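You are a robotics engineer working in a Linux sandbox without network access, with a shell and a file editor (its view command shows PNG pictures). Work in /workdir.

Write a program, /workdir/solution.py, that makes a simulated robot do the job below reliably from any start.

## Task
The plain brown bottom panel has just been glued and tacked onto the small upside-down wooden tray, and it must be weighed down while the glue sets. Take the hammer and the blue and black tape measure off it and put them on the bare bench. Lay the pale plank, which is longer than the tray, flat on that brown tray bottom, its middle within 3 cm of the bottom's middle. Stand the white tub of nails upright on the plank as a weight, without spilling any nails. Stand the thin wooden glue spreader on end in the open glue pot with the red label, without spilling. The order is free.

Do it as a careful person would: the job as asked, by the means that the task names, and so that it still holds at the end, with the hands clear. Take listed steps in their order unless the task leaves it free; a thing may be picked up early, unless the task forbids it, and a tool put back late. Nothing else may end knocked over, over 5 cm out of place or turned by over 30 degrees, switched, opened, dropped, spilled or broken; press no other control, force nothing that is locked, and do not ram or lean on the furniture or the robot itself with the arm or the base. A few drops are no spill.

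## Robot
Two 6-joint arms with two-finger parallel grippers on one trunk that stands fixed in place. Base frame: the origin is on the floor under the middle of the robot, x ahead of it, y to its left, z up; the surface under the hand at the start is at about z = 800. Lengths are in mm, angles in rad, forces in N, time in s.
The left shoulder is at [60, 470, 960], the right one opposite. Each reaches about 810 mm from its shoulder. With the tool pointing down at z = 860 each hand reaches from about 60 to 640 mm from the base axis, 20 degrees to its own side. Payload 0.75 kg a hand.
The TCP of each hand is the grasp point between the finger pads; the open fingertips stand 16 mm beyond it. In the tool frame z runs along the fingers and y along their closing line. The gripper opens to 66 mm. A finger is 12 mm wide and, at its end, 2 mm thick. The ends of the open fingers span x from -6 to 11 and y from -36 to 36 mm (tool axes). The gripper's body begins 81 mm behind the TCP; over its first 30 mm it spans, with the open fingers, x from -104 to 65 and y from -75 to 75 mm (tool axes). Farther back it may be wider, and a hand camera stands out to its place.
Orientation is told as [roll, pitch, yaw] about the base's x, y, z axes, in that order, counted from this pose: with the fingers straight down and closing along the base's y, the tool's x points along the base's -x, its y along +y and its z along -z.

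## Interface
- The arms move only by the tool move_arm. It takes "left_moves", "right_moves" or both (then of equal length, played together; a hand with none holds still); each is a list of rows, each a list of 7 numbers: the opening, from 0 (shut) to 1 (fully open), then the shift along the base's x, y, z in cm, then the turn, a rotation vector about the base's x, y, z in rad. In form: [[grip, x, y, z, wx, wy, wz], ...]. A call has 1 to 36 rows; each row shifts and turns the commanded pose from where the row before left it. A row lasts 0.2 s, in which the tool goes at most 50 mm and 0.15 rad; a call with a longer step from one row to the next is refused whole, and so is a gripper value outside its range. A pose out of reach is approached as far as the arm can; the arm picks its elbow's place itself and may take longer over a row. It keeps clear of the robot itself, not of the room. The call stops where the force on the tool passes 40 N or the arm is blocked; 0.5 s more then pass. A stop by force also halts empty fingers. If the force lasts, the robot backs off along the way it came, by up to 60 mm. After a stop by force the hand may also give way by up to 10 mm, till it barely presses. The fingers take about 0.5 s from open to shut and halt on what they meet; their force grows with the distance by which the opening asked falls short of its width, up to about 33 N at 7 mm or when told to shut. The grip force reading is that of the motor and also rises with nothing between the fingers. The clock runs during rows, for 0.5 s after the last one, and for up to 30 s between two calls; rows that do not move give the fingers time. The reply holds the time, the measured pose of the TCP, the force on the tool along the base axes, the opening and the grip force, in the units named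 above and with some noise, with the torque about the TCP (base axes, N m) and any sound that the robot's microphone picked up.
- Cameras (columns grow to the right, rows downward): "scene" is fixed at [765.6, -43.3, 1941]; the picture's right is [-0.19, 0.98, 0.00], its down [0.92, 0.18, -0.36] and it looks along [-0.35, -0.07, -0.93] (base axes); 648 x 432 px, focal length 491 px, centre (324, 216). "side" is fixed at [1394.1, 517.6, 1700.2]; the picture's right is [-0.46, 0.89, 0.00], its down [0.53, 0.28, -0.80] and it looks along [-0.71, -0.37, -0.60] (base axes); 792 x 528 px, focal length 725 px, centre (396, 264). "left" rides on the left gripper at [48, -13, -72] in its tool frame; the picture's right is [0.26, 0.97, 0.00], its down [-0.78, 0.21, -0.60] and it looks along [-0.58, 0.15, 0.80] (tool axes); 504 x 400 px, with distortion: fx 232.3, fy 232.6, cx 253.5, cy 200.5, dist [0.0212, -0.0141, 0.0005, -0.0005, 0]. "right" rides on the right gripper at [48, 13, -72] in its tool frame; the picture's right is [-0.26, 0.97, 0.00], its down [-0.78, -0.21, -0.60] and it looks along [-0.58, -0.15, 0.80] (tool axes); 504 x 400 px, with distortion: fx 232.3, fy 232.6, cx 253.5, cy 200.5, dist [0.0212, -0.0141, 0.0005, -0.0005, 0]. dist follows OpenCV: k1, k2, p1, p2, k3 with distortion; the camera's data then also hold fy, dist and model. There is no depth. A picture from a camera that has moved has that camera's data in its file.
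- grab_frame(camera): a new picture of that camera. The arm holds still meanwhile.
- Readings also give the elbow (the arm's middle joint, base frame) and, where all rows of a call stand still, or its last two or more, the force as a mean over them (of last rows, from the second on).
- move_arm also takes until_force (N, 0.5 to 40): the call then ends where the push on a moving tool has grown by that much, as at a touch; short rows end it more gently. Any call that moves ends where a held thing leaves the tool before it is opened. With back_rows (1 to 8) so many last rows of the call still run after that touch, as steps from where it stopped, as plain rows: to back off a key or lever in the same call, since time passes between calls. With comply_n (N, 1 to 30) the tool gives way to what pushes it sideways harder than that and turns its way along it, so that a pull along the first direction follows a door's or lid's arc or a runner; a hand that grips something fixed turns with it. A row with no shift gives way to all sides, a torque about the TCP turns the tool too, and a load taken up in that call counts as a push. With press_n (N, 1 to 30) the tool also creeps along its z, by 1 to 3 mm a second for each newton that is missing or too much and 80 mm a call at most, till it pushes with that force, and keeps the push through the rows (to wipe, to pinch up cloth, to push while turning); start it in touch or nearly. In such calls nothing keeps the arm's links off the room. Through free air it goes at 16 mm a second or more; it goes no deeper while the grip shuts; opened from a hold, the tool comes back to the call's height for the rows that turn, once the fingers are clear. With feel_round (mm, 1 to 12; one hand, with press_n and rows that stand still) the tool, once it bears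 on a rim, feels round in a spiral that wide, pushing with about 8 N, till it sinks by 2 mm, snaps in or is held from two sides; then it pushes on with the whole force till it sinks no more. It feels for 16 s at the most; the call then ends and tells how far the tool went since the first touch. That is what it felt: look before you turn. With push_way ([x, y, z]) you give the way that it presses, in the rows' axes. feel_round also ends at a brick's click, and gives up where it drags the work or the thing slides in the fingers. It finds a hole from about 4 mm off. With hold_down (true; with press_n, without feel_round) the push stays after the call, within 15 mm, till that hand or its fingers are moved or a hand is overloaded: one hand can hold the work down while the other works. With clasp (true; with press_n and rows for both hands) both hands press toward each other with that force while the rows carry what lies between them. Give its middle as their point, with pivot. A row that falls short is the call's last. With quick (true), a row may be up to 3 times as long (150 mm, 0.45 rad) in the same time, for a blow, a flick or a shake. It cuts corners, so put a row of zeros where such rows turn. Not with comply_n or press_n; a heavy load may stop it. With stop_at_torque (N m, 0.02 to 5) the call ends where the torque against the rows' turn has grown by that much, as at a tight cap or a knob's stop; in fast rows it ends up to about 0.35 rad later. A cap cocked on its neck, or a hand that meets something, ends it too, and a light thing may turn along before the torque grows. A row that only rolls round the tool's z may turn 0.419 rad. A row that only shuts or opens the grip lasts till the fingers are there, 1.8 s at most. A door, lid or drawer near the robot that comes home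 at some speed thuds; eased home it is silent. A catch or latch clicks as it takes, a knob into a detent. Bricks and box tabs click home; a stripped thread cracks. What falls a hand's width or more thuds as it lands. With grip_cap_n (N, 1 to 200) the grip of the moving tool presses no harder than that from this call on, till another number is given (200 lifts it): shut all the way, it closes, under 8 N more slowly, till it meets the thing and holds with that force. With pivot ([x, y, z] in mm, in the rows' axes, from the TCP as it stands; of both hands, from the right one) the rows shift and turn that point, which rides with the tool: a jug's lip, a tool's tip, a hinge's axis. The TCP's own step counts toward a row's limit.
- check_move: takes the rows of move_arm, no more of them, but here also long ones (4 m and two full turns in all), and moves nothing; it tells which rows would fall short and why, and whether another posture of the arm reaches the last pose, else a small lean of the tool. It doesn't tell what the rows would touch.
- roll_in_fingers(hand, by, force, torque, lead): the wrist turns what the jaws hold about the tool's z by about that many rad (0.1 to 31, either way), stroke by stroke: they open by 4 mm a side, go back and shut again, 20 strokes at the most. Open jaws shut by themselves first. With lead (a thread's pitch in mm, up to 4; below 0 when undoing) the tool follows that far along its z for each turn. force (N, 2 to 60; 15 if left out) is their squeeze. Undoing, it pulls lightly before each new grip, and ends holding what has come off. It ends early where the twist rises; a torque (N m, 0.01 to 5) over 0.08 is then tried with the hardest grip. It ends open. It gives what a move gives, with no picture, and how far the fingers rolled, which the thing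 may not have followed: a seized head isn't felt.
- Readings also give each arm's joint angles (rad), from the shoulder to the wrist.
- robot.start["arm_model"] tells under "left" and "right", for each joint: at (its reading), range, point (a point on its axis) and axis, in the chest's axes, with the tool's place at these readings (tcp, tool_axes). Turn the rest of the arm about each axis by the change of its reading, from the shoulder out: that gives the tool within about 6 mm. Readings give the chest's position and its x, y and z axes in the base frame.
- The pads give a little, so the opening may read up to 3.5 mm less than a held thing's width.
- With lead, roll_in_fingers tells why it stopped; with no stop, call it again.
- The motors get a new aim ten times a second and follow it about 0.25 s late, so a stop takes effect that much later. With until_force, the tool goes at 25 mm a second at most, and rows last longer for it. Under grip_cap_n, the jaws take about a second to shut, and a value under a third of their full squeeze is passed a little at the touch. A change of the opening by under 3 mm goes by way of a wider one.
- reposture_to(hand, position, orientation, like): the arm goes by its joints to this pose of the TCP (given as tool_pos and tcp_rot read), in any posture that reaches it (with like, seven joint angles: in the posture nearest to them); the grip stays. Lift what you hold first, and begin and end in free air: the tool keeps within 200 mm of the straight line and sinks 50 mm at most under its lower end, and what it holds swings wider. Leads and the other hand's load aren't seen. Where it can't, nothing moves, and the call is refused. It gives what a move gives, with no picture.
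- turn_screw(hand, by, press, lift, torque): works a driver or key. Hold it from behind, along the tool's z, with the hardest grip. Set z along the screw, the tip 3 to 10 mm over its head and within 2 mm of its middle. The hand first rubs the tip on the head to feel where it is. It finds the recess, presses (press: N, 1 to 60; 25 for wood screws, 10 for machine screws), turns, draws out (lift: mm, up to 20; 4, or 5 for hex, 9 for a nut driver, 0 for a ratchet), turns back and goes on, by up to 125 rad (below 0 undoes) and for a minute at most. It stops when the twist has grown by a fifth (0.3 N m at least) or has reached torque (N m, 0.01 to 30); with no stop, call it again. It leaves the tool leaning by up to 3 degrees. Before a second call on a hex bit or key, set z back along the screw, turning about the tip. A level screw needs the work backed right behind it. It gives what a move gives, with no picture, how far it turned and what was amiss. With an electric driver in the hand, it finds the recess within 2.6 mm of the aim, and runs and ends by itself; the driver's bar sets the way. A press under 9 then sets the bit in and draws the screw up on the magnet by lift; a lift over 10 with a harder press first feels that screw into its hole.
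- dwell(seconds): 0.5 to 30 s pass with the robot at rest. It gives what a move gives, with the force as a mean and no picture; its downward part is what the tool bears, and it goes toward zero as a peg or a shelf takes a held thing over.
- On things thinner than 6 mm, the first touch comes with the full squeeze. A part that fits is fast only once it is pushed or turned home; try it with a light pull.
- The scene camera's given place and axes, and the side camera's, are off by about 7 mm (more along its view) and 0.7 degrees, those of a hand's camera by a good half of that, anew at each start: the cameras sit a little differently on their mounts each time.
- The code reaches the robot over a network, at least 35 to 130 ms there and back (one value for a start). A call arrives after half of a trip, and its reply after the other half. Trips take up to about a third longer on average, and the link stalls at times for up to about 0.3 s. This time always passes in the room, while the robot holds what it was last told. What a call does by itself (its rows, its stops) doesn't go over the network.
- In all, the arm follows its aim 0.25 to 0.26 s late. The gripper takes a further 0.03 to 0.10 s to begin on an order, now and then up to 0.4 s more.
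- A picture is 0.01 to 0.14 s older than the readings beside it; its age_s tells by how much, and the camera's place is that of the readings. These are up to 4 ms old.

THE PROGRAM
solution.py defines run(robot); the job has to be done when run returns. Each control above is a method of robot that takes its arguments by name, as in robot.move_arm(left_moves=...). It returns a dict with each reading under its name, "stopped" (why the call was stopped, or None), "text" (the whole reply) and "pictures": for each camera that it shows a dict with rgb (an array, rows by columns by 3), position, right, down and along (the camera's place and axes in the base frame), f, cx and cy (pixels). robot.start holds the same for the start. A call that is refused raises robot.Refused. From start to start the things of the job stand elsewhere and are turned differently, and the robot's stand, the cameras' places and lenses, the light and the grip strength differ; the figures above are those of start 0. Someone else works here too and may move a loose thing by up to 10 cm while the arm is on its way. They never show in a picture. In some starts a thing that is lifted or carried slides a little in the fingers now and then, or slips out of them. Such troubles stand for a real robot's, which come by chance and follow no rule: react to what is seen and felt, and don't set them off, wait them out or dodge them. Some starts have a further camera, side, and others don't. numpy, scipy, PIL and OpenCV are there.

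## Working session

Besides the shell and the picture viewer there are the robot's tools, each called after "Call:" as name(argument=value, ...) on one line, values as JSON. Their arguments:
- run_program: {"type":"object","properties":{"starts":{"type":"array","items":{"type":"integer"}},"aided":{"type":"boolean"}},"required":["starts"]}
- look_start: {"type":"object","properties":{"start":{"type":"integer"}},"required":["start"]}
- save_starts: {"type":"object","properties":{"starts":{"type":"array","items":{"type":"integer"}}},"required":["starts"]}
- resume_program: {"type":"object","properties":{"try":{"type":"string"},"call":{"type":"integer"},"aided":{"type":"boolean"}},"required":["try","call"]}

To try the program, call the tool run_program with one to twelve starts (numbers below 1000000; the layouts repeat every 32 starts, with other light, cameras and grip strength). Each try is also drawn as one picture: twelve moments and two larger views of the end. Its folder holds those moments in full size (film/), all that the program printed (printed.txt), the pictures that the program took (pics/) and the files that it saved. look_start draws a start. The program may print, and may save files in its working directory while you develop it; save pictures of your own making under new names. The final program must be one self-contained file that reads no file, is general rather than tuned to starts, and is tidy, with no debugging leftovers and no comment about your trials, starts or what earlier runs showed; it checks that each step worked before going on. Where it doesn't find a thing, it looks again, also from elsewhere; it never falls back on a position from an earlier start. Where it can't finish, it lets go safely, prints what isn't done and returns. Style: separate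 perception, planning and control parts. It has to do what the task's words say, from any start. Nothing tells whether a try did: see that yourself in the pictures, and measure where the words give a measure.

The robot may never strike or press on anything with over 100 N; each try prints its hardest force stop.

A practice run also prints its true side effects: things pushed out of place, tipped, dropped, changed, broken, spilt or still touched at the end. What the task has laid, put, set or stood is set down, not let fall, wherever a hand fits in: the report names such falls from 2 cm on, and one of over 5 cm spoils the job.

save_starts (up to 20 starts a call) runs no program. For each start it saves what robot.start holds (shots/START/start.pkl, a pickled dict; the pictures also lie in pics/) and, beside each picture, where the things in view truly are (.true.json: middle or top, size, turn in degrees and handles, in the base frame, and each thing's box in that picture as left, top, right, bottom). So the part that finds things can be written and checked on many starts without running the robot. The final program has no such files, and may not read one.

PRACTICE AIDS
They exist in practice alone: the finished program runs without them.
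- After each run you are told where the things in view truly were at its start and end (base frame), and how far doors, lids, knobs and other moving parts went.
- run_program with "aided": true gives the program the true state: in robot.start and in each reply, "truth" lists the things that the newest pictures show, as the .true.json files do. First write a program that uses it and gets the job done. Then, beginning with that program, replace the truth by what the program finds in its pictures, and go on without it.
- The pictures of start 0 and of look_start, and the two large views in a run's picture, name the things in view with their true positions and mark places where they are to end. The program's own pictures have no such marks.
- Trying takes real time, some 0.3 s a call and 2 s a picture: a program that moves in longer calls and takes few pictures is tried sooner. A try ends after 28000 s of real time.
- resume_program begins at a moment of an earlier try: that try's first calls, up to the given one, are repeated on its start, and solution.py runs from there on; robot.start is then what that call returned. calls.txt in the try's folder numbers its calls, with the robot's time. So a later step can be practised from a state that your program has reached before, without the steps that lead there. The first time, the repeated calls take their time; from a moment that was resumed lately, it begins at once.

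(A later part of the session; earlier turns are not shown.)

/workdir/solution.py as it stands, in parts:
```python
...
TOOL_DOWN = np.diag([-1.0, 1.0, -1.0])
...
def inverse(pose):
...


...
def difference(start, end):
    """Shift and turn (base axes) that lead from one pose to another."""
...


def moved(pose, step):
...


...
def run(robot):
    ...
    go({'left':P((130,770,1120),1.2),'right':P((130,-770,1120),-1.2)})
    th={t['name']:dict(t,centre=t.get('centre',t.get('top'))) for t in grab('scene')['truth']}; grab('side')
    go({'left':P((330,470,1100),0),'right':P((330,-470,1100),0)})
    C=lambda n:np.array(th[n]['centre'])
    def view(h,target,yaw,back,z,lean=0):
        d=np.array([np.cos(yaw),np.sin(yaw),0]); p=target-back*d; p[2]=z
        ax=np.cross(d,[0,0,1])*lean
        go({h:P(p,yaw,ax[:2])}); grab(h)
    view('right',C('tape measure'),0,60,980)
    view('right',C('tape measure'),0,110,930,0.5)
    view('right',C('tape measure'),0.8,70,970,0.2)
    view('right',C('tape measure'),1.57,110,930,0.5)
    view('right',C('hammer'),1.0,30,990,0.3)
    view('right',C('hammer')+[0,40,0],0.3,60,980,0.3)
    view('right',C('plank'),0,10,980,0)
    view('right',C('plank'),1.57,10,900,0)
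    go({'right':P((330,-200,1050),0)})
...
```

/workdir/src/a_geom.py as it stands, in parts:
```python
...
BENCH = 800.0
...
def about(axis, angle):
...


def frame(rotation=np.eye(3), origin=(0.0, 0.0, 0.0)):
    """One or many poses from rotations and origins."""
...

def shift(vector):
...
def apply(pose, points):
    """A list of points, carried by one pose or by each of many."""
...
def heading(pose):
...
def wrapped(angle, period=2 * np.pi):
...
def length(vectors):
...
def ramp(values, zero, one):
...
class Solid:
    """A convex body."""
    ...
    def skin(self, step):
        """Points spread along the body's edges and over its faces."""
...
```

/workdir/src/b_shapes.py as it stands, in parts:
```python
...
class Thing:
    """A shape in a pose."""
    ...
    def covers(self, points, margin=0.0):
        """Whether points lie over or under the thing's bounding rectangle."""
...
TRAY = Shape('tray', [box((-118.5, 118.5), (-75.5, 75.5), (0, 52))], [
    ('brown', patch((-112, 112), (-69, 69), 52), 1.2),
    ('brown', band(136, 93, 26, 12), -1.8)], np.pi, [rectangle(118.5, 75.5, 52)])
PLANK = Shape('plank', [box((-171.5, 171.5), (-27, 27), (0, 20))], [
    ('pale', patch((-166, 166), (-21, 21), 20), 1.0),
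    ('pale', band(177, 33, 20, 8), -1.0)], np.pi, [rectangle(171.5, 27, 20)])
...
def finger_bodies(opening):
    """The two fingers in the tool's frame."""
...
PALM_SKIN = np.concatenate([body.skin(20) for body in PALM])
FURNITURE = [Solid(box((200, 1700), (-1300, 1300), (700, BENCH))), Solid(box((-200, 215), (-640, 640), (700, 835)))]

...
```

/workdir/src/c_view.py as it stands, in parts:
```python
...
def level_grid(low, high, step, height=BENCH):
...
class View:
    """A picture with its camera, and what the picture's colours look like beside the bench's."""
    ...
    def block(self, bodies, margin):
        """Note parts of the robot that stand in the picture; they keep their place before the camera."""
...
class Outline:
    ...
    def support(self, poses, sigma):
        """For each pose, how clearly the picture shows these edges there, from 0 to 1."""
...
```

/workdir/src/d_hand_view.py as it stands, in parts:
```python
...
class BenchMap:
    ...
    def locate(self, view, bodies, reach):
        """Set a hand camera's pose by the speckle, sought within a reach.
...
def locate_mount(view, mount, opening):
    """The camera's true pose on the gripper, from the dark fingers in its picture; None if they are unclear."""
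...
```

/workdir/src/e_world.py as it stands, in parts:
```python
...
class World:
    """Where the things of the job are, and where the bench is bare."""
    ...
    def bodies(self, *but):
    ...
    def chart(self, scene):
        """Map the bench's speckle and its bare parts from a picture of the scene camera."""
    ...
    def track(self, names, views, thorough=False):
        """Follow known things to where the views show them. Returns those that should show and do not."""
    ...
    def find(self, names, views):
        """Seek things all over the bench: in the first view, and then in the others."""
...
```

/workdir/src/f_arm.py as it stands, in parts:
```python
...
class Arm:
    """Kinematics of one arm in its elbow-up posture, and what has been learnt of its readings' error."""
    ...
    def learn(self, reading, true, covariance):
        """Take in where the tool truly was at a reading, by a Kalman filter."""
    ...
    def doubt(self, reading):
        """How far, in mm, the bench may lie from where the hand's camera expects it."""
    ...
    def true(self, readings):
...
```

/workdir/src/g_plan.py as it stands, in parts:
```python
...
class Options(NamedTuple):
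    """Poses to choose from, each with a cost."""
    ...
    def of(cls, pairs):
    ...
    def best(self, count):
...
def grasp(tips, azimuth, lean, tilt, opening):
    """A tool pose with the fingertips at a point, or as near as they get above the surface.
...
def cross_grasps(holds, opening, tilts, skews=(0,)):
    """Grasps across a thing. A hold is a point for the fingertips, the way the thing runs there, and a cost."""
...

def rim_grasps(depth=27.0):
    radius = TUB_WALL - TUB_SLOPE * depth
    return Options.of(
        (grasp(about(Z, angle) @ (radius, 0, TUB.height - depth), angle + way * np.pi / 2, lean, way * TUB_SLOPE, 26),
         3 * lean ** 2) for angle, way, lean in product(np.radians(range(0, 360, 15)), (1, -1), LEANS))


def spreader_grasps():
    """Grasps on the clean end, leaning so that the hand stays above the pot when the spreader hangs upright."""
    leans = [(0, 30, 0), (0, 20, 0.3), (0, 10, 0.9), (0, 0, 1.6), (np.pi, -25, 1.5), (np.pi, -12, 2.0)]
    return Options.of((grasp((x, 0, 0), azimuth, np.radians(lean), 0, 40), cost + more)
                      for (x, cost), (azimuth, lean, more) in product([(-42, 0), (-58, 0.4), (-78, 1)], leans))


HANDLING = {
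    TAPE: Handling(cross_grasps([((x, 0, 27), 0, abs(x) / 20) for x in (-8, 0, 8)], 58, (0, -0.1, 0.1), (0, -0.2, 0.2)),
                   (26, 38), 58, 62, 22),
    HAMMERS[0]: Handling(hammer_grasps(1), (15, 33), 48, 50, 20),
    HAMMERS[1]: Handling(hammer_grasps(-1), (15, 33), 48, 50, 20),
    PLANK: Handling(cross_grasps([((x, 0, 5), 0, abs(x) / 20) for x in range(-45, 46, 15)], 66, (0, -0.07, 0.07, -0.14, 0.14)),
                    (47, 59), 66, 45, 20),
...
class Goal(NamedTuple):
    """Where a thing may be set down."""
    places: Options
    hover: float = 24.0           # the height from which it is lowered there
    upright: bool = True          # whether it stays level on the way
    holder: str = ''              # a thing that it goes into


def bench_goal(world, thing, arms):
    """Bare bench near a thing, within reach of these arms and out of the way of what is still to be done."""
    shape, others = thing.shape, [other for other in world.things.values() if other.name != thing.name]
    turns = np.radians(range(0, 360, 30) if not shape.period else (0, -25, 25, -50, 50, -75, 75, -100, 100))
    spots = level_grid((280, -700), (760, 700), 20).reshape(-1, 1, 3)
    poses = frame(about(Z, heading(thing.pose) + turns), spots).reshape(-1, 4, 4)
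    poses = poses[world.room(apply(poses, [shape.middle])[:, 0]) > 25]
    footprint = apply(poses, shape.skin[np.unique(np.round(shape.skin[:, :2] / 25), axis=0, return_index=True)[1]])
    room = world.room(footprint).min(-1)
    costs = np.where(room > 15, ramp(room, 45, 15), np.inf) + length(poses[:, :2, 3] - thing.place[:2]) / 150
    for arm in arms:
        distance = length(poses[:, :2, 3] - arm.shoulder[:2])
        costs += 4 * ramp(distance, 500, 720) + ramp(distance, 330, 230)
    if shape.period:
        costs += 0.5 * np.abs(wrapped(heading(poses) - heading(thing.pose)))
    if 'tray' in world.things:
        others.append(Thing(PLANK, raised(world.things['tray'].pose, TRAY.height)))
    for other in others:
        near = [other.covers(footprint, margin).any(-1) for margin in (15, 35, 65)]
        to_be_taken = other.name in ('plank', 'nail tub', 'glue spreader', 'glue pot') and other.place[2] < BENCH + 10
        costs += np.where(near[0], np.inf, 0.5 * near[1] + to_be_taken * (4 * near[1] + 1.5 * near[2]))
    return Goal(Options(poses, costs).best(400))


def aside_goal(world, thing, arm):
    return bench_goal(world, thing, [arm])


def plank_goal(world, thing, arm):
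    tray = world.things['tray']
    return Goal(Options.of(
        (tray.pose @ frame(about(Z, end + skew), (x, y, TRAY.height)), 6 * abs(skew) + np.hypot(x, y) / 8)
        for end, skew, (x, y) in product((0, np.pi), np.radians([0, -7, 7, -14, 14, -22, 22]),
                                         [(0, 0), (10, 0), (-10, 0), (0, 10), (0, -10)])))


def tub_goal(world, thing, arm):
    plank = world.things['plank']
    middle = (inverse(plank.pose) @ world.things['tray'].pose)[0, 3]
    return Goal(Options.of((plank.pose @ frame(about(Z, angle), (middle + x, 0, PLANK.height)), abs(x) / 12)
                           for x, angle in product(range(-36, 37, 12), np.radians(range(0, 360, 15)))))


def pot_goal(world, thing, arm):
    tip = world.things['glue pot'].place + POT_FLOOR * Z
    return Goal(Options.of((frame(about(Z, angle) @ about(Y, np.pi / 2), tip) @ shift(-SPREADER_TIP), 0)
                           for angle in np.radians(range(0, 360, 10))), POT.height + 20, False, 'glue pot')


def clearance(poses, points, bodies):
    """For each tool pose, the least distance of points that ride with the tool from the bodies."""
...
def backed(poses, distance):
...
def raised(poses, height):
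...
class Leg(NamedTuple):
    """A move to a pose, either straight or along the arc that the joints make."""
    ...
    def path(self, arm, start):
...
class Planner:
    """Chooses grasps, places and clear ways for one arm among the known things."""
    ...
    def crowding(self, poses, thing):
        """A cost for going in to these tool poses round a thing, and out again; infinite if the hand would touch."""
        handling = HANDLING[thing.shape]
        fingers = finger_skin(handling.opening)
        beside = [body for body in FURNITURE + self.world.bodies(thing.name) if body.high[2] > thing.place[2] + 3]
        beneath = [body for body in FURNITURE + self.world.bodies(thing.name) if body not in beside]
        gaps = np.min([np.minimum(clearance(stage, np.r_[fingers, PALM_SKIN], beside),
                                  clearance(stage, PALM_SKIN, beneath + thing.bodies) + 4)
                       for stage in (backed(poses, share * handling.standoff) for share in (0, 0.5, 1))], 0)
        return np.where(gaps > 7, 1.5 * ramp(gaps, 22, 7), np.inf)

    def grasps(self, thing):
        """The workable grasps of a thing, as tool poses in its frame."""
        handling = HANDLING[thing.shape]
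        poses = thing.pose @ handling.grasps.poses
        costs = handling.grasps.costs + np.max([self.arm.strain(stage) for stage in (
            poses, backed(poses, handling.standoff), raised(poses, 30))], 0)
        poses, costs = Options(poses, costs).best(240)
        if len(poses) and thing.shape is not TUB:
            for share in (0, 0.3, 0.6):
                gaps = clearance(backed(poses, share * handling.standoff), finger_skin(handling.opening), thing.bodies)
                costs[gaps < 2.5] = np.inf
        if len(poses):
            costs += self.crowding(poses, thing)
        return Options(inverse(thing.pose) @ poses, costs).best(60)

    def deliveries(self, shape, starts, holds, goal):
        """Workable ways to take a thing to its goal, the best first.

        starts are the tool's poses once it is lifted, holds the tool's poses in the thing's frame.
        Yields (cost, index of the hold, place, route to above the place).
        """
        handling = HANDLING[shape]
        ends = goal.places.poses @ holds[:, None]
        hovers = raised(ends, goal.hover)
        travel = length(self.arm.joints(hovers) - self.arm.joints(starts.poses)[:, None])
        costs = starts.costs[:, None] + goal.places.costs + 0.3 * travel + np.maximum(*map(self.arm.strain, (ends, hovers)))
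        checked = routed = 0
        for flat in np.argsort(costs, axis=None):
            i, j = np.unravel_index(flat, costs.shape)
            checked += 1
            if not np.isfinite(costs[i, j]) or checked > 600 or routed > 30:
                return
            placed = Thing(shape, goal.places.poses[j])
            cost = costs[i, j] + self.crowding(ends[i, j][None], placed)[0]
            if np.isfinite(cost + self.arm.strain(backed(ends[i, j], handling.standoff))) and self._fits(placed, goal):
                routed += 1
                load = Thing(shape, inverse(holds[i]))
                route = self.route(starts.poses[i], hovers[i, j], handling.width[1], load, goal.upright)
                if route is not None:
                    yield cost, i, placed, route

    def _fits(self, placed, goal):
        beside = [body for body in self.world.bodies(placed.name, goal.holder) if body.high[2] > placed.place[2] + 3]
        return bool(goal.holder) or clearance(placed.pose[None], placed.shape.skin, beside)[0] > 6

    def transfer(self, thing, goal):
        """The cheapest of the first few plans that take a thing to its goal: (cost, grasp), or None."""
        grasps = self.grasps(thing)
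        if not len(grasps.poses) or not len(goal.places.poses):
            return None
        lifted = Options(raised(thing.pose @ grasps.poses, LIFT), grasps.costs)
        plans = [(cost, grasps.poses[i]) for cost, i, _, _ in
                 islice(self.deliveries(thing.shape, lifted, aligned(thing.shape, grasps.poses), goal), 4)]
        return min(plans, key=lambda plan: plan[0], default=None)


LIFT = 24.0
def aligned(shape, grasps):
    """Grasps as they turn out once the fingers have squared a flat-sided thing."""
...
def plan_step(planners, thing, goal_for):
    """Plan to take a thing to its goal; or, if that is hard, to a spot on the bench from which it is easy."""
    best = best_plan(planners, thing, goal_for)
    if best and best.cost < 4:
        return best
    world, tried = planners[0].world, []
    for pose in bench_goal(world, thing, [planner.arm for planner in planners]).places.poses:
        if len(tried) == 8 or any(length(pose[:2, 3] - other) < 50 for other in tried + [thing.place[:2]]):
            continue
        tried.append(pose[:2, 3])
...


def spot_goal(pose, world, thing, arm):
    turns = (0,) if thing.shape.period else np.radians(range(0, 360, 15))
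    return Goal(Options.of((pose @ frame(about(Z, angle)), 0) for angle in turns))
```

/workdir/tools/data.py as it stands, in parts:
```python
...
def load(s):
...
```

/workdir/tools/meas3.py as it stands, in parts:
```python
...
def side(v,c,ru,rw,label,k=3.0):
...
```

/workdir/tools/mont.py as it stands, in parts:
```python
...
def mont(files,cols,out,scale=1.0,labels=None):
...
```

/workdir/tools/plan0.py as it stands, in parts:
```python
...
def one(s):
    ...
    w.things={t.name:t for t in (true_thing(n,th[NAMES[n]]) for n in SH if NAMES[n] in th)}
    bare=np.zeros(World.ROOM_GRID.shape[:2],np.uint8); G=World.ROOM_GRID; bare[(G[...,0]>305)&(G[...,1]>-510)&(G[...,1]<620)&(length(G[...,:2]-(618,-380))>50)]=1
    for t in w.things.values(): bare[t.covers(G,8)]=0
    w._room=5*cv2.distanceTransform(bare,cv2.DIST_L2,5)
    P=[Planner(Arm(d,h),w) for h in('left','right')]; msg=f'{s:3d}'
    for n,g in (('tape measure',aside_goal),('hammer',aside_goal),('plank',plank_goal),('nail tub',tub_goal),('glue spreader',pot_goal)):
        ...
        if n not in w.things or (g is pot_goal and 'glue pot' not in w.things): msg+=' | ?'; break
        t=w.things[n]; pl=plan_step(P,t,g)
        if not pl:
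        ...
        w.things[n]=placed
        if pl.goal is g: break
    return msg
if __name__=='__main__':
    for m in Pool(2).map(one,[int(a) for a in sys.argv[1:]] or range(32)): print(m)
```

```bash
cd /workdir; sed -i 's/    if best and best.cost < 4:/    if goal_for is aside_goal or (best and best.cost < 4):/' src/g_plan.py; cd tools; export OMP_NUM_THREADS=1; time python3 plan0.py
```

```text
  0 | r3.3 l40 t0 x0 | l6.1 l-28 t0 x0 [600. 540.] | l2.8 l34 t0 x-0 | l0.8 l-10 | l2.5 l20 t0 x-42
  1 | r1.6 l-28 t0 x0 | l8.1 l40 t0 x-0 [560. 480.] | r5.8 l34 t0 x0 8s | l6.3 l-27 7s | l1.6 l10 t0 x-42
  2 | r2.1 l-0 t0 x-0 | r3.7 l-20 t0 x26 [ 400. -340.] | r2.4 l10 t4 x-0 | nail  NONE [60, 0] [531. 139.] 142 | l2.1 l20 t0 x-42
  3 | r1.5 l-20 t0 x-0 | r4.6 l34 t0 x26 [ 480. -220.] | l5.0 l20 t8 x15 h151 11s | l0.3 l-0 | l0.6 l30 t0 x-42
  4 | r1.2 l-10 t0 x0 | r4.6 l34 t0 x26 [ 520. -260.] | r2.1 l28 t4 x0 | l1.2 l-27 | l1.9 l10 t0 x-42
  5 | r1.6 l-20 t0 x-0 | l6.8 l-28 t0 x-0 [660. 440.] | r2.2 l34 t0 x-0 | l0.7 l-19 | l1.1 l20 t0 x-42
  6 | r2.3 l-0 t0 x-0 | r8.5 l34 t0 x0 [ 700. -300.] | plank NONE [0, 0] [ 433. -201.] 90 | nail  NONE [35, 0] [611. 125.] 60 | l2.1 l10 t0 x-42
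  7 | r1.1 l-0 t0 x-0 | r4.9 l-28 t0 x26 [ 440. -420.] | r0.7 l-10 t0 x-0 | l4.8 l33 | l2.0 l10 t0 x-42
  8 | r2.1 l-0 t0 x-0 | r3.4 l-28 t0 x26 [ 400. -280.] | plank NONE [0, 0] [ 259. -214.] 90 | l5.4 l-19 6s | l1.3 l20 t0 x-42
  9 | r1.4 l-10 t0 x-0 | r7.6 l-28 t6 x26 [ 460. -420.] | r1.8 l34 t0 x-0 | l5.2 l39 | l0.7 l30 t0 x-42
 10 | r1.3 l-0 t0 x-0 | r2.8 l-28 t0 x26 [ 500. -260.] | r2.4 l20 t4 x-0 | l0.6 l-10 | l2.8 l-0 t0 x-42
 11 | r1.6 l-10 t0 x-0 | l6.6 l40 t0 x0 [600. 440.] | r1.2 l34 t0 x-0 | l1.1 l-19 | l1.2 l20 t0 x-42
 12 | r1.4 l-0 t0 x-0 | r5.7 l-28 t0 x26 [ 400. -420.] | r0.8 l-20 t0 x0 | l4.4 l-19 | l1.6 l20 t0 x-42
 13 | r1.0 l-0 t0 x-0 | r5.1 l-28 t0 x26 [ 440. -340.] | r1.1 l-28 t0 x-0 | l1.9 l10 h99 [400.  20.] + r0.1 l-0 | l1.2 l30 t0 x-42
 14 | r1.3 l-0 t0 x-0 | r6.9 l20 t0 x-0 [ 640. -280.] | r0.9 l-20 t0 x0 | nail  NONE [60, 0] [553. 176.] 172 | l1.8 l10 t0 x-42
 15 | r1.2 l-10 t0 x-0 | r6.7 l-28 t0 x26 [ 440. -420.] | r1.4 l34 t0 x-0 | nail  NONE [60, 0] [609. 106.] -152 | l1.0 l20 t0 x-42
 16 | r1.4 l-20 t0 x-0 | r6.0 l34 t6 x26 [ 520. -260.] | r3.8 l-28 t4 x0 | l0.8 l-19 | l1.4 l10 t0 x-42
 17 | r1.4 l-10 t0 x0 | r6.1 l-28 t0 x26 [ 440. -420.] | r3.5 l-20 t4 x-15 | l4.2 l-0 [600. 340.] + l3.1 l-19 | l1.6 l20 t0 x-42
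 18 | r1.3 l-0 t0 x-0 | r5.5 l-28 t0 x26 [ 360. -400.] | r0.6 l-20 t0 x-0 | l5.2 l-19 | l2.9 l-0 t0 x-42
 19 | r1.3 l-0 t0 x-0 | hamme NONE [0, 60] [ 527. -162.] -90 | r2.3 l-0 t4 x0 | r2.3 l-27 | l0.7 l30 t0 x-42
 20 | r1.1 l-0 t0 x-0 | r4.8 l-28 t0 x26 [ 520. -280.] | r1.6 l28 t4 x-0 | l2.8 l-19 | l3.0 l-0 t0 x-42
 21 | r1.3 l-10 t0 x0 | r4.8 l34 t6 x26 [ 500. -240.] | r4.1 l28 t8 x-0 9s | l0.9 l-19 | l1.1 l30 t0 x-42
 22 | r1.5 l-0 t0 x-0 | r4.3 l-28 t0 x26 [ 520. -260.] | r1.7 l20 t4 x-0 h151 | l0.6 l-10 | l1.7 l10 t0 x-42
 23 | r1.5 l-10 t0 x-0 | r8.6 l40 t0 x0 [ 660. -280.] | r2.0 l34 t0 x-0 | l2.0 l-0 h99 [400.  40.] + r0.1 l-0 | l0.7 l30 t0 x-42
 24 | r1.2 l-10 t0 x-0 | r4.5 l34 t0 x26 [ 480. -220.] | l3.0 l28 t8 x0 h151 | l0.3 l-0 | l1.7 l20 t0 x-42
 25 | r1.5 l-0 t0 x0 | r6.8 l20 t0 x-0 [ 660. -260.] | r2.4 l10 t4 x-0 | nail  NONE [60, 1] [535.  97.] -174 | l2.1 l10 t0 x-42
 26 | r1.6 l-20 t0 x-0 | l8.0 l40 t0 x0 [560. 400.] | r3.3 l34 t0 x-0 | l1.8 l-0 [400. 120.] + r0.6 l-19 | glue  NONE [0, 0] [412. 475.] 43
 27 | r1.2 l-0 t0 x-0 | r5.1 l-20 t6 x26 [ 520. -340.] | r1.7 l20 t0 x-0 | l3.3 l-27 | l0.9 l20 t0 x-42
 28 | r1.3 l-10 t0 x-0 | r8.1 l28 t0 x-0 [ 700. -300.] | r1.1 l-28 t0 x-0 | nail  NONE [60, 0] [590. 152.] 129 | l0.8 l30 t0 x-42
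 29 | r1.3 l-10 t0 x-0 | r4.9 l34 t0 x26 [ 520. -260.] | r1.1 l34 t0 x0 | l1.1 l-27 | l0.9 l20 t0 x-42
 30 | r1.5 l-0 t0 x0 | r7.3 l20 t6 x26 [ 540. -420.] | r3.4 l20 t8 x-0 | l2.7 l39 | l2.2 l20 t0 x-42
 31 | r1.7 l-20 t0 x0 | l3.2 l10 t0 x26 [580. 440.] | l2.7 l10 t8 x-0 | l0.3 l-0 | l1.9 l10 t0 x-42
real	2m14.644s
user	4m20.263s
sys	0m3.866s
```

```bash
cd /workdir; python3 - <<'E'
p='src/g_plan.py'; s=open(p).read()
a=s.index("def bench_goal"); b=s.index("def aside_goal")
s=s[:a]+'''def bench_goal(world, thing, arms, reserved=()):
    """Bare bench near a thing, within reach of these arms and out of the way of what is still to be done."""
    shape = thing.shape
    turns = np.radians(range(0, 360, 15) if shape.period else [0])
    poses = frame(about(Z, heading(thing.pose) + turns), level_grid((280, -700), (760, 700), 15).reshape(-1, 1, 3))
    poses = poses[world.room(apply(poses, [shape.middle])[..., 0, :]) > 20]
    costs = length(poses[:, :2, 3] - thing.place[:2]) / 150 + 0.4 * np.abs(wrapped(heading(poses) - heading(thing.pose)))
    for arm in arms:
        distance = length(poses[:, :2, 3] - arm.shoulder[:2])
        costs += 4 * ramp(distance, 520, 740) + ramp(distance, 330, 230)
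    outline = shape.skin[np.unique(np.round(shape.skin / (20, 20, 40)), axis=0, return_index=True)[1]]
    room = world.room(apply(poses, outline[outline[:, 2] < 25])).min(-1)
    poses, costs = Options(poses, np.where(room > 12, costs + ramp(room, 40, 12), np.inf)).best(2500)
    for other in [other for other in world.things.values() if other.name != thing.name] + list(reserved):
        gaps = clearance(poses, outline, other.bodies)
        costs += np.where(gaps > 12, 0.5 * ramp(gaps, 35, 12), np.inf)
        if other.name in ('plank', 'nail tub', 'glue spreader') and other.place[2] < BENCH + 10:
            costs += 3 * ramp(gaps, 15 + 0.7 * shape.height, 12)
    if not shape.period:
        poses, costs = Options(poses, costs).best(60)
        return Goal(Options((poses[:, None] @ ALL_TURNS).reshape(-1, 4, 4), np.repeat(costs, len(ALL_TURNS))))
    return Goal(Options(poses, costs).best(500))


'''+s[b:]
a=s.index("def aside_goal"); b=s.index("def plank_goal")
s=s[:a]+'''def aside_goal(world, thing, arm):
    """A place on the bare bench that leaves room for the plank on the tray, and for the hammer if that is to follow."""
    reserved = [Thing(PLANK, raised(world.things['tray'].pose, TRAY.height)), Thing(PLANK, world.things['tray'].pose)]
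    hammer = world.things.get('hammer', thing)
    if hammer.name != thing.name and world.support(hammer):
        reserved += [Thing(hammer.shape, pose) for pose in bench_goal(world, hammer, [arm], reserved).places.poses[:1]]
    return bench_goal(world, thing, [arm], reserved)


'''+s[b:]
s=s.replace("LEANS = ","ALL_TURNS = frame(about(Z, np.radians(range(0, 360, 15))))\nLEANS = ")
s=s.replace('''    turns = (0,) if thing.shape.period else np.radians(range(0, 360, 15))
    return Goal(Options.of((pose @ frame(about(Z, angle)), 0) for angle in turns))''','''    return Goal(Options.of((pose @ turned, 0) for turned in ALL_TURNS[:1 if thing.shape.period else None]))''')
s=s.replace('''        gaps = np.min([np.minimum(clearance(stage, np.r_[fingers, PALM_SKIN], beside),
                                  clearance(stage, PALM_SKIN, beneath + thing.bodies) + 4)
''','''        gaps = np.min([np.minimum(clearance(stage, fingers, beside),
                                  clearance(stage, PALM_SKIN, beside + beneath + thing.bodies) - 5)
''').replace("return np.where(gaps > 7, 1.5 * ramp(gaps, 22, 7), np.inf)","return np.where(gaps > 1.5, ramp(gaps, 20, 8) + 4 * ramp(gaps, 8, 1.5), np.inf)")
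s=s.replace("cross_grasps([((x, 0, 5), 0, abs(x) / 20) for x in range(-45, 46, 15)], 66, (0, -0.07, 0.07, -0.14, 0.14))","plank_grasps()")
s=s.replace("def rim_grasps",'''def plank_grasps():
    holds = [((x, 0, height), 0, abs(x) / 20 + height / 10 - 0.5) for x, height in product(range(-45, 46, 15), (5, 10))]
    return cross_grasps(holds, 66, (0, -0.07, 0.07, -0.14, 0.14, -0.2, 0.2))


def rim_grasps''')
a=s.index("    leans = [(0, 30, 0)"); b=s.index("HANDLING = {")
s=s[:a]+'''    leans = [(0, 30, 0), (0, 20, 0.3), (0, 10, 0.9), (0, 0, 1.6), (0, -12, 2.6),
             (np.pi, -25, 1.5), (np.pi, -12, 2), (np.pi, 0, 2.5), (np.pi, 12, 3)]
    return Options.of((grasp((x, 0, 0), azimuth + skew, np.radians(lean), tilt, 40), cost + more + 3 * abs(skew) + 8 * abs(tilt))
                      for (x, cost), (azimuth, lean, more), skew, tilt
                      in product([(-42, 0), (-32, 0.6), (-58, 0.4), (-78, 1)], leans, (0, -0.25, 0.25), (0, -0.15, 0.15)))


'''+s[b:]
s=s.replace("Options(poses, costs).best(240)","Options(poses, costs).best(400)")
open(p,'w').write(s)
p='src/b_shapes.py'; s=open(p).read(); s=s.replace("(-200, 215), (-640","(-200, 203), (-640"); open(p,'w').write(s)
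p='tools/plan0.py'; s=open(p).read()
s=s.replace("(G[...,0]>305)","(G[...,0]>th['concrete bench']['top'][0]-680+5)").replace("bare[t.covers(G,8)]=0","bare[np.min([b.distance(G+Z*(t.place[2]-800+t.shape.height*.6)) for b in t.bodies],0)<8]=0")
s=s.replace("        t=w.things[n]; pl=","""        bare=B0.copy()
        for t in w.things.values(): bare[np.min([b.distance(G+Z*(t.place[2]-800+t.shape.height*.6)) for b in t.bodies],0)<6]=0
        w._room=5*cv2.distanceTransform(bare,cv2.DIST_L2,5)
        t=w.things[n]; pl=""").replace("    for t in w.things.values(): bare[np.min([b.distance(G+Z*(t.place[2]-800+t.shape.height*.6)) for b in t.bodies],0)<8]=0\n","    B0=bare\n")
s=s.replace("    return msg","""    im=np.full((300,620,3),60,np.uint8); im[cv2.warpAffine(B0,np.float32([[2.5,0,-165],[0,2.5,-25]]),(620,300))>0]=140
    px=lambda p:((p[:,1::-1]+(620,-200))/2).astype(np.int32)
    for L,c in ((T0,(0,255,255)),(w.things.values(),(0,0,255))):
        for t in L:
            for b in t.bodies: cv2.polylines(im,[cv2.convexHull(px(b.corners))],True,c,1)
    for t in relays: cv2.polylines(im,[cv2.convexHull(px(t.bodies[0].corners))],True,(255,0,0),1)
    return msg,im,s""").replace("    P=[Planner","    T0=list(w.things.values()); relays=[]\n    P=[Planner").replace("        if pl.goal is g: break\n","        if pl.goal is g: break\n        relays.append(placed)\n")
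s=s.replace("    for m in Pool(2).map(one,[int(a) for a in sys.argv[1:]] or range(32)): print(m)","    R=Pool(2).map(one,[int(a) for a in sys.argv[1:]] or range(32))\n    for m,_,_ in R: print(m)\n    mont([r[1] for r in R[:12]],3,'/workdir/view/plan.png',0.8,labels=[r[2] for r in R])")
open(p,'w').write(s)
E
cd tools; export OMP_NUM_THREADS=1; time python3 plan0.py 0 1 2 5 6 8 14 15 19 25 26 28
```

```text
  0 | r4.1 l40 t0 x0 | l6.0 l-20 t0 x0 [595. 350.] | l3.4 l-28 t0 x15 | l0.8 l-10 | l2.3 l20 t0 x-42
  1 | r2.0 l-28 t0 x0 | l8.2 l40 t6 x-0 [430. 170.] | r8.8 l-0 t0 x0 h99 [ 520. -325.] 8s + r7.1 l-10 t0 x-0 h99 [325.  35.] 18s + r5.8 l-28 t0 x-15 7s | l2.5 l-0 [340.  35.] 7s + r1.2 l-19 | l1.5 l30 t0 x-42
  2 | r1.2 l-0 t0 x-0 | r3.1 l-20 t0 x26 [ 355. -310.] | r0.9 l10 t0 x-0 | l1.3 l-0 h99 [340. -10.] + r0.2 l-0 | l1.8 l20 t0 x-42
  5 | r2.6 l-20 t0 x-0 | l5.7 l-28 t0 x-0 [565. 425.] | r2.7 l-28 t0 x-0 | l0.7 l-19 | l1.5 l20 t0 x-42
  6 | r2.7 l-0 t0 x-0 | r5.7 l20 t0 x-0 [ 535. -415.] | r5.0 l20 t8 x-0 13s | l1.6 l10 h99 [385. -40.] 8s + r0.2 l-0 | l2.4 l10 t0 x-42
  8 | r1.2 l-0 t0 x-0 | r3.0 l-28 t0 x26 [ 385. -265.] | r2.2 l20 t4 x-0 | l1.3 l-0 h99 [340.  35.] 6s + r0.1 l-0 | l1.3 l20 t0 x-42
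 14 | r3.2 l-0 t0 x-0 | r6.3 l-20 t0 x26 [ 475. -340.] | r0.7 l-20 t0 x0 | l1.3 l-0 h99 [340.   5.] + r0.1 l-0 | l1.8 l10 t0 x-42
 15 | r1.4 l-10 t0 x-0 | r5.4 l34 t0 x0 [ 430. -265.] | r2.3 l-28 t0 x-0 | l1.5 l10 [385.   5.] + r0.2 l-0 | l1.0 l20 t0 x-42
 19 | r2.7 l-0 t0 x-0 | r3.7 l-10 t0 x26 [ 415. -415.] | r2.0 l-0 t8 x0 | r2.3 l-27 | l0.7 l30 t0 x-42
 25 | r3.4 l-0 t0 x0 | r5.7 l-20 t0 x26 [ 310. -370.] | r2.0 l10 t4 x-0 | l1.3 l-0 [340. -55.] + r0.2 l-0 | l2.1 l10 t0 x-42
 26 | r3.4 l-20 t0 x-0 | l6.4 l40 t0 x0 [400. 245.] | r4.0 l-28 t0 x-0 | l1.8 l-0 [385. -55.] + r0.7 l-10 | l3.6 l-0 t0 x-42
 28 | r2.7 l10 t0 x-0 | r5.4 l-28 t0 x26 [ 460. -340.] | r1.1 l-28 t0 x-0 | nail  NONE [60, 0] [590. 152.] 129 | l0.6 l30 t0 x-42
real	1m30.617s
user	2m46.150s
sys	0m4.398s
```

View /workdir/view/plan.png

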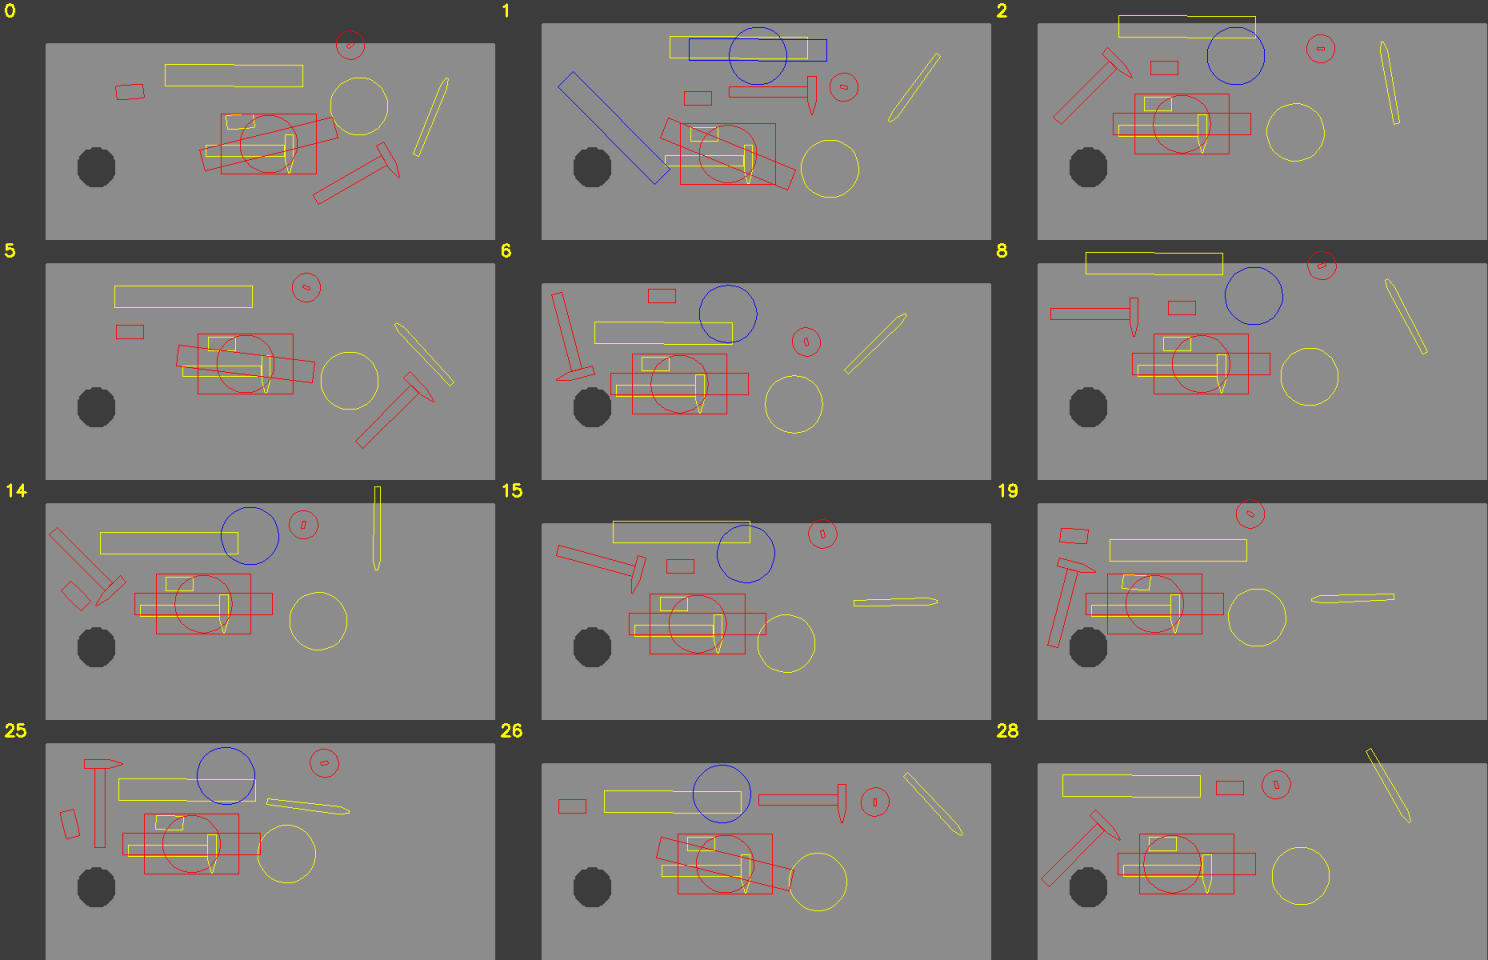

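```bash
cd /workdir; python3 - <<'E'
p='src/g_plan.py'; s=open(p).read()
s=s.replace("def bench_goal(world, thing, arms, reserved=()):","def bench_goal(world, thing, arms, reserved=(), shunned=()):")
s=s.replace('''    outline = shape.skin[np.unique''','''    for place, radius in shunned:
        costs += 3 * ramp(length(apply(poses, [shape.middle])[:, 0, :2] - place), radius + 60, radius - 60)
    for other in (world.things[name] for name in ('nail tub', 'glue pot') if name in world.things and name != thing.name):
        way = np.linspace(apply(thing.pose, [shape.middle])[0], apply(poses, [shape.middle])[:, 0], 12)
        costs += 3 * ramp(length((way - other.place)[..., :2]).min(0) - other.shape.radius, 60, 10)
    outline = shape.skin[np.unique''')
s=s.replace("""    hammer = world.things.get('hammer', thing)
""","""    shared = [(arm.shoulder[:2] * (1, -1), 700)]
    hammer = world.things.get('hammer', thing)
""").replace("bench_goal(world, hammer, [arm], reserved)","bench_goal(world, hammer, [arm], reserved, shared)").replace("return bench_goal(world, thing, [arm], reserved)","return bench_goal(world, thing, [arm], reserved, shared)")
a=s.index("def plank_goal"); b=s.index("def tub_goal")
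s=s[:a]+'''def plank_goal(world, thing, arm):
    """On the tray's middle, along it where that is possible, and clear of what stands beside the tray."""
    poses, costs = Options.of(
        (world.things['tray'].pose @ frame(about(Z, end + skew), (x, y, TRAY.height)), 5 * abs(skew) + np.hypot(x, y) / 8)
        for end, skew, (x, y) in product((0, np.pi), np.radians([0, -7, 7, -14, 14, -22, 22, -30, 30]),
                                         [(0, 0), (10, 0), (-10, 0), (0, 10), (0, -10)]))
    gaps = clearance(poses, PLANK.skin, world.bodies('plank', 'tray'))
    return Goal(Options(poses, np.where(gaps > 12, costs + ramp(gaps, 25, 12), np.inf)).best(len(poses)))


'''+s[b:]
s=s.replace("""        beside = [body for body in self.world.bodies(placed.name, goal.holder) if body.high[2] > placed.place[2] + 3]
        return bool(goal.holder) or clearance(placed.pose[None], placed.shape.skin, beside)[0] > 6
""","")
s=s.replace("    def _fits(self, placed, goal):\n\n","").replace(" and self._fits(placed, goal):",":")
s=s.replace("    holder: str = ''              # a thing that it goes into\n","").replace("POT.height + 20, False, 'glue pot')","POT.height + 20, False)")
s=s.replace("""    return Goal(Options.of((plank.pose @ frame(about(Z, angle), (middle + x, 0, PLANK.height)), abs(x) / 12)
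                           for x, angle in product(range(-36, 37, 12), np.radians(range(0, 360, 15)))))""","""    return Goal(Options.of((plank.pose @ shift((middle + x, 0, PLANK.height)) @ turned, abs(x) / 12)
                           for x, turned in product(range(-24, 25, 12), ALL_TURNS)))""")
s=s.replace("""    for pose in bench_goal(world, thing, [planner.arm for planner in planners]).places.poses:
""","""    reserved = [] if thing.shape is PLANK else plank_room(world)
    for pose in bench_goal(world, thing, [planner.arm for planner in planners], reserved).places.poses:
""")
s=s.replace("""    reserved = [Thing(PLANK, raised(world.things['tray'].pose, TRAY.height)), Thing(PLANK, world.things['tray'].pose)]
""","""    reserved = plank_room(world)
""").replace("def aside_goal",'''def plank_room(world):
    """The plank as it is to lie on the tray, and the space below it."""
    return [Thing(PLANK, raised(world.things['tray'].pose, height)) for height in (11, TRAY.height)]


def aside_goal''')
s=s.replace("        if not len(grasps.poses) or not len(goal.places.poses):\n","        if not len(grasps.poses):\n")
s=s.replace("""        handling = HANDLING[shape]
        ends = goal""","""        if not len(goal.places.poses):
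            return
        handling = HANDLING[shape]
        ends = goal""")
open(p,'w').write(s)
E
cat > src/h_control.py <<'E'
from g_plan import *


# ======================================================================================
# Control
# ======================================================================================

class Setback(Exception):
    """A step went otherwise than planned."""


class Rig:
    """The robot's two hands and its scene camera."""

    def __init__(self, robot, world):
        self.robot, self.world, self.readings = robot, world, robot.start
        self.hands = {side: Hand(self, side) for side in ('left', 'right')}

    def picture(self, camera):
        return View(self.robot.grab_frame(camera=camera)['pictures'][camera])

    def scene(self):
        view = self.picture('scene')
        for hand in self.hands.values():
            view.block(hand.bodies(), 10)
        return view


class Hand:
    """One arm with its gripper and its camera. Poses are true ones, unless they are called readings."""

    FAST, SLOW = 34.0, 9.0

    def __init__(self, rig, side):
        self.rig, self.world, self.side = rig, rig.world, side
        self.arm = Arm(rig.robot.start, side)
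        self.planner = Planner(self.arm, rig.world)
        self.given_mount = inverse(self.reading) @ View(rig.robot.start['pictures'][side]).pose
        self.mount = None
        self.grip = 1.0
        self.load = None

    def read(self, name):
        return np.asarray(self.rig.readings[f'{self.side}_{name}'], float)

    @property
    def reading(self):
        return frame(Rotation.from_euler('xyz', self.read('tcp_rot')).as_matrix() @ TOOL_DOWN, self.read('tool_pos'))

    @property
    def pose(self):
        return self.arm.true(self.reading)

    @property
    def opening(self):
        return float(self.read('opening'))

    def bodies(self):
        joints = self.arm.links(self.arm.joints(self.pose))[1]
        cube = box(*[(-32, 32)] * 3)
        links = [Solid(np.r_[start + cube, end + cube]) for start, end in (joints[1:3], joints[2:4])]
        return links + [body.at(self.pose) for body in PALM + finger_bodies(self.opening)]

    def hold(self, load):
        """Note what the hand holds, in the tool's frame, and keep the world up to date with it."""
        self.load = load
        if load:
            self.world.things[load.name] = Thing(load.shape, self.pose @ load.pose)

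    def send(self, steps):
        """Play steps of the tool with the present grip."""
        rows = [[float(self.grip), *map(float, step[:3] / 10), *map(float, step[3:])] for step in steps]
        for first in range(0, len(rows), 36):
            self.rig.readings = self.rig.robot.move_arm(**{f'{self.side}_moves': rows[first:first + 36]})
            self.hold(self.load)
            if self.rig.readings['stopped']:
                raise Setback(f"the {self.side} arm stopped: {self.rig.readings['stopped']}")

    def move(self, leg, speed):
        """Go along a leg at a speed in mm a row, starting and ending gently."""
        readings = self.arm.reading(leg.path(self.arm, self.pose))
        steps = difference(readings[:-1], readings[1:])
        clock = np.r_[0, np.cumsum(np.maximum(length(steps[:, :3]), 280 * length(steps[:, 3:])) / speed + 1e-9)]
        count = int(clock[-1]) + (3 if clock[-1] > 2 else 1)
        paces = np.minimum(np.minimum(np.arange(count), np.arange(count)[::-1]) + 1, 2.5)
        places = np.interp(np.r_[0, np.cumsum(paces)] / paces.sum() * clock[-1], clock, np.arange(len(clock)))
        index = np.minimum(places.astype(int), len(steps) - 1)
        poses = moved(readings[index], steps[index] * (places - index)[:, None])
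        self.send(difference(poses[:-1], poses[1:]))

    def settle(self, pose, tolerance, tries=3):
        """Make up for the soft joints' lag till the tool is within a tolerance of a pose."""
        for _ in range(tries):
            miss = difference(self.pose, pose)
            if max(length(miss[:3]), 80 * length(miss[3:])) < tolerance:
                break
            self.move(Leg(pose), self.SLOW)

    def follow(self, route, speed):
        for leg in route:
            self.move(leg, speed)
            self.settle(leg.end, 6, 1)

    def set_opening(self, opening):
        self.grip = opening / FULL_OPENING
        self.send(np.zeros((2, 6)))

    def look(self):
        """Take a picture, find from the bench in it where the hand truly is, and return the view."""
        view = self.rig.picture(self.side)
        reading = view.pose @ inverse(self.given_mount)
        if self.mount is None and self.opening > FULL_OPENING - 2:
            self.mount = locate_mount(view, self.given_mount, self.opening)
        mount = self.given_mount if self.mount is None else self.mount
        tool = self.arm.true(reading)
        view.pose = tool @ mount
        view.block([body.at(tool) for body in finger_bodies(self.opening + bool(self.load))], 2)
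        covariance = self.world.map.locate(view, self.world.bodies(), np.clip(3 * self.arm.doubt(reading), 18, 75))
        if covariance is not None:
            tool = view.pose @ inverse(mount)
            lever = np.eye(6)
            lever[:3, 3:] = np.cross(tool[:3, 3] - view.eye, np.eye(3))
            unsure = np.diag((STEP_SCALE * 4 * (self.mount is None)) ** 2)
            self.arm.learn(reading, tool, lever @ covariance @ lever.T + unsure)
            view.pose = self.arm.true(reading) @ mount
        if self.load:
            self.world.things[self.load.name] = Thing(self.load.shape, view.pose @ inverse(mount) @ self.load.pose)
        view.tool = view.pose @ inverse(mount)
        return view

    def travel(self, pose):
        """Take the empty hand to a pose in free air."""
        route = self.planner.route(self.pose, pose, self.opening)
        if route is None:
            raise Setback(f'no clear way for the {self.side} hand')
        self.follow(route, self.FAST)

    def take(self, thing, grasp):
        """From before a grasp, go in, shut the fingers, and lift the thing a little."""
        handling, pose = HANDLING[thing.shape], thing.pose @ grasp
        self.settle(backed(pose, handling.standoff - 8), 2.5)
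        for distance in (18, 6):
            self.move(Leg(backed(pose, distance)), self.SLOW)
        self.settle(pose, 1.5, 2)
        self.set_opening(0)
        if not handling.width[0] < self.opening < handling.width[1]:
            raise Setback(f'the fingers missed the {thing.name}')
        hold = aligned(thing.shape, grasp)
        self.hold(Thing(thing.shape, inverse(hold)))
        lifted = raised(self.pose, LIFT)
        self.move(Leg(lifted), self.SLOW)
        self.settle(lifted, 4, 2)

    def lower(self, pose):
        """Bring the load down to where the tool has this pose, and on till the load is borne."""
        for height in (16, 9):
            self.move(Leg(raised(pose, height)), self.SLOW)
        start, stalled = self.pose[2, 3], 0
        for _ in range(16):
            before = self.pose[2, 3]
            self.send([-3 * np.r_[Z, 0, 0, 0]])
            stalled = stalled + 1 if before - self.pose[2, 3] < 1.2 else 0
            if stalled == 2:
                break

    def release(self):
        """Let go of the load and draw the hand back from it."""
        handling = HANDLING[self.load.shape]
        self.load = None
        self.set_opening(handling.opening)
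        self.withdraw(handling.standoff)

    def withdraw(self, distance):
        clear = backed(self.pose, distance)
        self.move(Leg(clear), 1.5 * self.SLOW)
        self.settle(clear, 5, 1)
E
cat > src/i_job.py <<'E'
from h_control import *


# ======================================================================================
# The job
# ======================================================================================

def station(side, x, y, z, yaw):
    """A pose with the fingers down, given for the left hand and mirrored for the right."""
    sign = 1 if side == 'left' else -1
    return frame(about(Z, sign * yaw) @ TOOL_DOWN, (x, sign * y, z))


PARKED = (130, 770, 1120, 1.2)
LOOKOUTS = [(330, 470, 1070, 0), (330, 400, 1100, -1.2)]


class Job:

    def __init__(self, robot):
        self.world = World()
        self.rig = Rig(robot, self.world)
        self.hands = list(self.rig.hands.values())

    def park(self, hand):
        hand.grip = 1.0
        hand.travel(station(hand.side, *PARKED))

    def first_survey(self):
        for hand in self.hands:
            hand.follow([Leg(station(hand.side, 330, 470, 1120, 0)), Leg(station(hand.side, *PARKED), True)], hand.FAST)
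        scene = self.rig.scene()
        self.world.find(SHAPES, [scene])
        self.world.chart(scene)
        views = [scene]
        for hand in self.hands:
            for lookout in LOOKOUTS:
                hand.travel(station(hand.side, *lookout))
                views.append(hand.look())
            self.park(hand)
        self.world.find(SHAPES, views)
        self.world.chart(scene)

    def survey(self):
        scene = self.rig.scene()
        lost = self.world.track(SHAPES, [scene], True)
        self.world.find(lost, [scene])
        self.world.chart(scene)

    def inspect(self, hand, views):
        """Find how the load sits in the hand."""
        name, tool = hand.load.name, views[0].tool
        thing, support = fit(views[:1], self.world.things[name], self.world.bodies(name), (4, 1.5, 4, 0.06, 0.08, 0.04),
                             tool @ shift(FINGERTIPS), 0.002)
        hand.hold(Thing(thing.shape, inverse(tool) @ thing.pose))
        return support

    def transfer(self, name, goal_for):
        world = self.world
        thing = world.things[name]
        plan = plan_step([hand.planner for hand in self.hands], thing, goal_for)
        hand, handling = self.rig.hands[plan.side], HANDLING[thing.shape]
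        hand.travel(backed(thing.pose @ plan.grasp, handling.standoff))
        views = [hand.look(), self.rig.scene()]
        lost = world.track(SHAPES, views)
        hand.set_opening(handling.opening)
        hand.take(world.things[name], plan.grasp)
        self.inspect(hand, [hand.look()])
        goal = plan.goal(world, thing, hand.arm)
        starts = Options(hand.pose[None], np.zeros(1))
        _, _, placed, route = min(islice(hand.planner.deliveries(thing.shape, starts, inverse(hand.load.pose)[None], goal), 4),
                                  key=lambda option: option[0])
        hand.follow(route, handling.speed)
        views = [hand.look(), self.rig.scene()]
        self.inspect(hand, views)
        pose = placed.pose @ inverse(hand.load.pose)
        hand.settle(raised(pose, goal.hover), 2.5)
        hand.lower(pose)
        hand.release()
        world.things[name] = placed
        hand.look()
        self.park(hand)
        return plan.goal is goal_for

    def run(self):
        self.first_survey()
        for name, goal_for in (('tape measure', aside_goal), ('hammer', aside_goal), ('plank', plank_goal),
                               ('nail tub', tub_goal), ('glue spreader', pot_goal)):
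            while not self.transfer(name, goal_for):
                self.survey()
            if name != 'glue spreader':
                self.survey()


def run(robot):
    Job(robot).run()
E
cat > src/z_debug.py <<'E'


# ---------------- development only ----------------
import pickle, time, traceback
np.set_printoptions(suppress=True, linewidth=200, precision=1)
_LOG = []
_CLOCK = [0.0]


class _Recorder:
    def __init__(self, robot):
        self._robot, self.start, self.Refused = robot, robot.start, robot.Refused
        _LOG.append(('start', {}, robot.start))

    def __getattr__(self, name):
        def call(**kw):
            reply = getattr(self._robot, name)(**kw)
            _LOG.append((name, kw, reply))
            _CLOCK[0] = reply.get('time_s', _CLOCK[0])
            return reply
        return call


def _say(*a):
    print(f'[{len(_LOG) - 1} t{_CLOCK[0]:.0f}]', *a)


def _six(d):
    return np.r_[d[:3], np.degrees(d[3:])]


def _wrap(owner, name, after):
    inner = getattr(owner, name) if owner else globals()[name]

    def outer(*a, **k):
        result = inner(*a, **k)
        after(result, *a, **k)
        return result
    setattr(owner, name, outer) if owner else globals().__setitem__(name, outer)


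def _truth(name):
    for _, _, reply in _LOG[::-1]:
        if 'truth' in reply:
            for t in reply['truth']:
                if t['name'] == name and 'centre' in t:
                    return f"TRUE {t['centre']} yaw {t['yaw']} tilt {t.get('tilt')} z {t.get('foot_top_z')}"
            break
    return ''


def _place(t):
    return f'{t.name[:9]} {apply(t.pose, [t.shape.middle])[0].round()} {np.degrees(heading(t.pose)):.0f}'


_wrap(Hand, 'send', lambda r, h, steps: _say('   send', h.side[0], len(steps), _six(np.sum(steps, 0)), '->', h.pose[:3, 3], 'F', h.read('contact_force'), 'open', h.opening))
_wrap(Arm, 'learn', lambda r, arm, reading, true, cov: _say('  learn', arm.side[0], _six(difference(reading, true)), 'left over', _six(difference(arm.true(reading), true))))
_wrap(BenchMap, 'locate', lambda r, *a: r is None and _say('  locate FAILED'))
_wrap(None, 'locate_mount', lambda r, v, m, o: _say('  mount', None if r is None else _six(difference(m, r))))
_wrap(World, 'find', lambda r, w, names, views: names and _say('find', [_place(w.things[n]) if n in w.things else n + ' MISSING' for n in names]))
_wrap(World, 'track', lambda r, w, names, views, *a: _say('track lost', r, [_place(t) for t in w.things.values()]))
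_wrap(None, 'plan_step', lambda r, p, t, g: _say('PLAN', t.name, r and (r.side, round(r.cost, 1), 'tips', apply(r.grasp, [FINGERTIPS])[0], 'z', r.grasp[:3, 2] * 10, 'direct', r.goal is g)))
_wrap(Hand, 'take', lambda r, h, t, g: _say('TAKEN', t.name, 'open', h.opening, 'grip', h.read('grasp_force')))
_wrap(Hand, 'lower', lambda r, h, pose: _say('LOWERED', _six(difference(pose, h.pose)), _place(h.world.things[h.load.name])))
_inspect = Job.inspect


def _inspect2(self, hand, views):
    before = hand.load
    result = _inspect(self, hand, views)
    if hand.load:
        t = self.world.things[hand.load.name]
        at = shift(-FINGERTIPS)
        d = at @ hand.load.pose @ inverse(before.pose) @ inverse(at)
        _say('INSPECT', result, 'change', _six(difference(np.eye(4), d)), _place(t), 'tilt', round(np.degrees(np.arccos(t.pose[2, 2])), 1), _truth(t.name))
    return result


Job.inspect = _inspect2
_run = run


def run(robot):
    try:
        _run(_Recorder(robot))
    except Exception:
        traceback.print_exc()
    _say('cpu', round(time.process_time()))
    if not getattr(robot, 'replay', False):
        pickle.dump(_LOG, open('log.pkl', 'wb'))
E
cat > tools/build.py <<'E'
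import glob,re,sys
parts=[]
for f in sorted(glob.glob('/workdir/src/*.py')):
    if 'z_debug' in f and 'final' in sys.argv: continue
    s=re.sub(r'^from [a-z]_\w+ import \*\n','',open(f).read(),flags=re.M)
    parts.append(s.strip('\n')+'\n')
open('/workdir/solution.py','w').write('\n\n'.join(parts))
print(sum(p.count('\n') for p in parts),'lines')
E
python3 tools/build.py; export OMP_NUM_THREADS=1; python3 -c "import time;t=time.time();import solution;print(time.time()-t)"; df -h /workdir | tail -1
```

```text
1525 lines
0.8906188011169434
/dev/vda        252G  3.0G   79G   4% /
```

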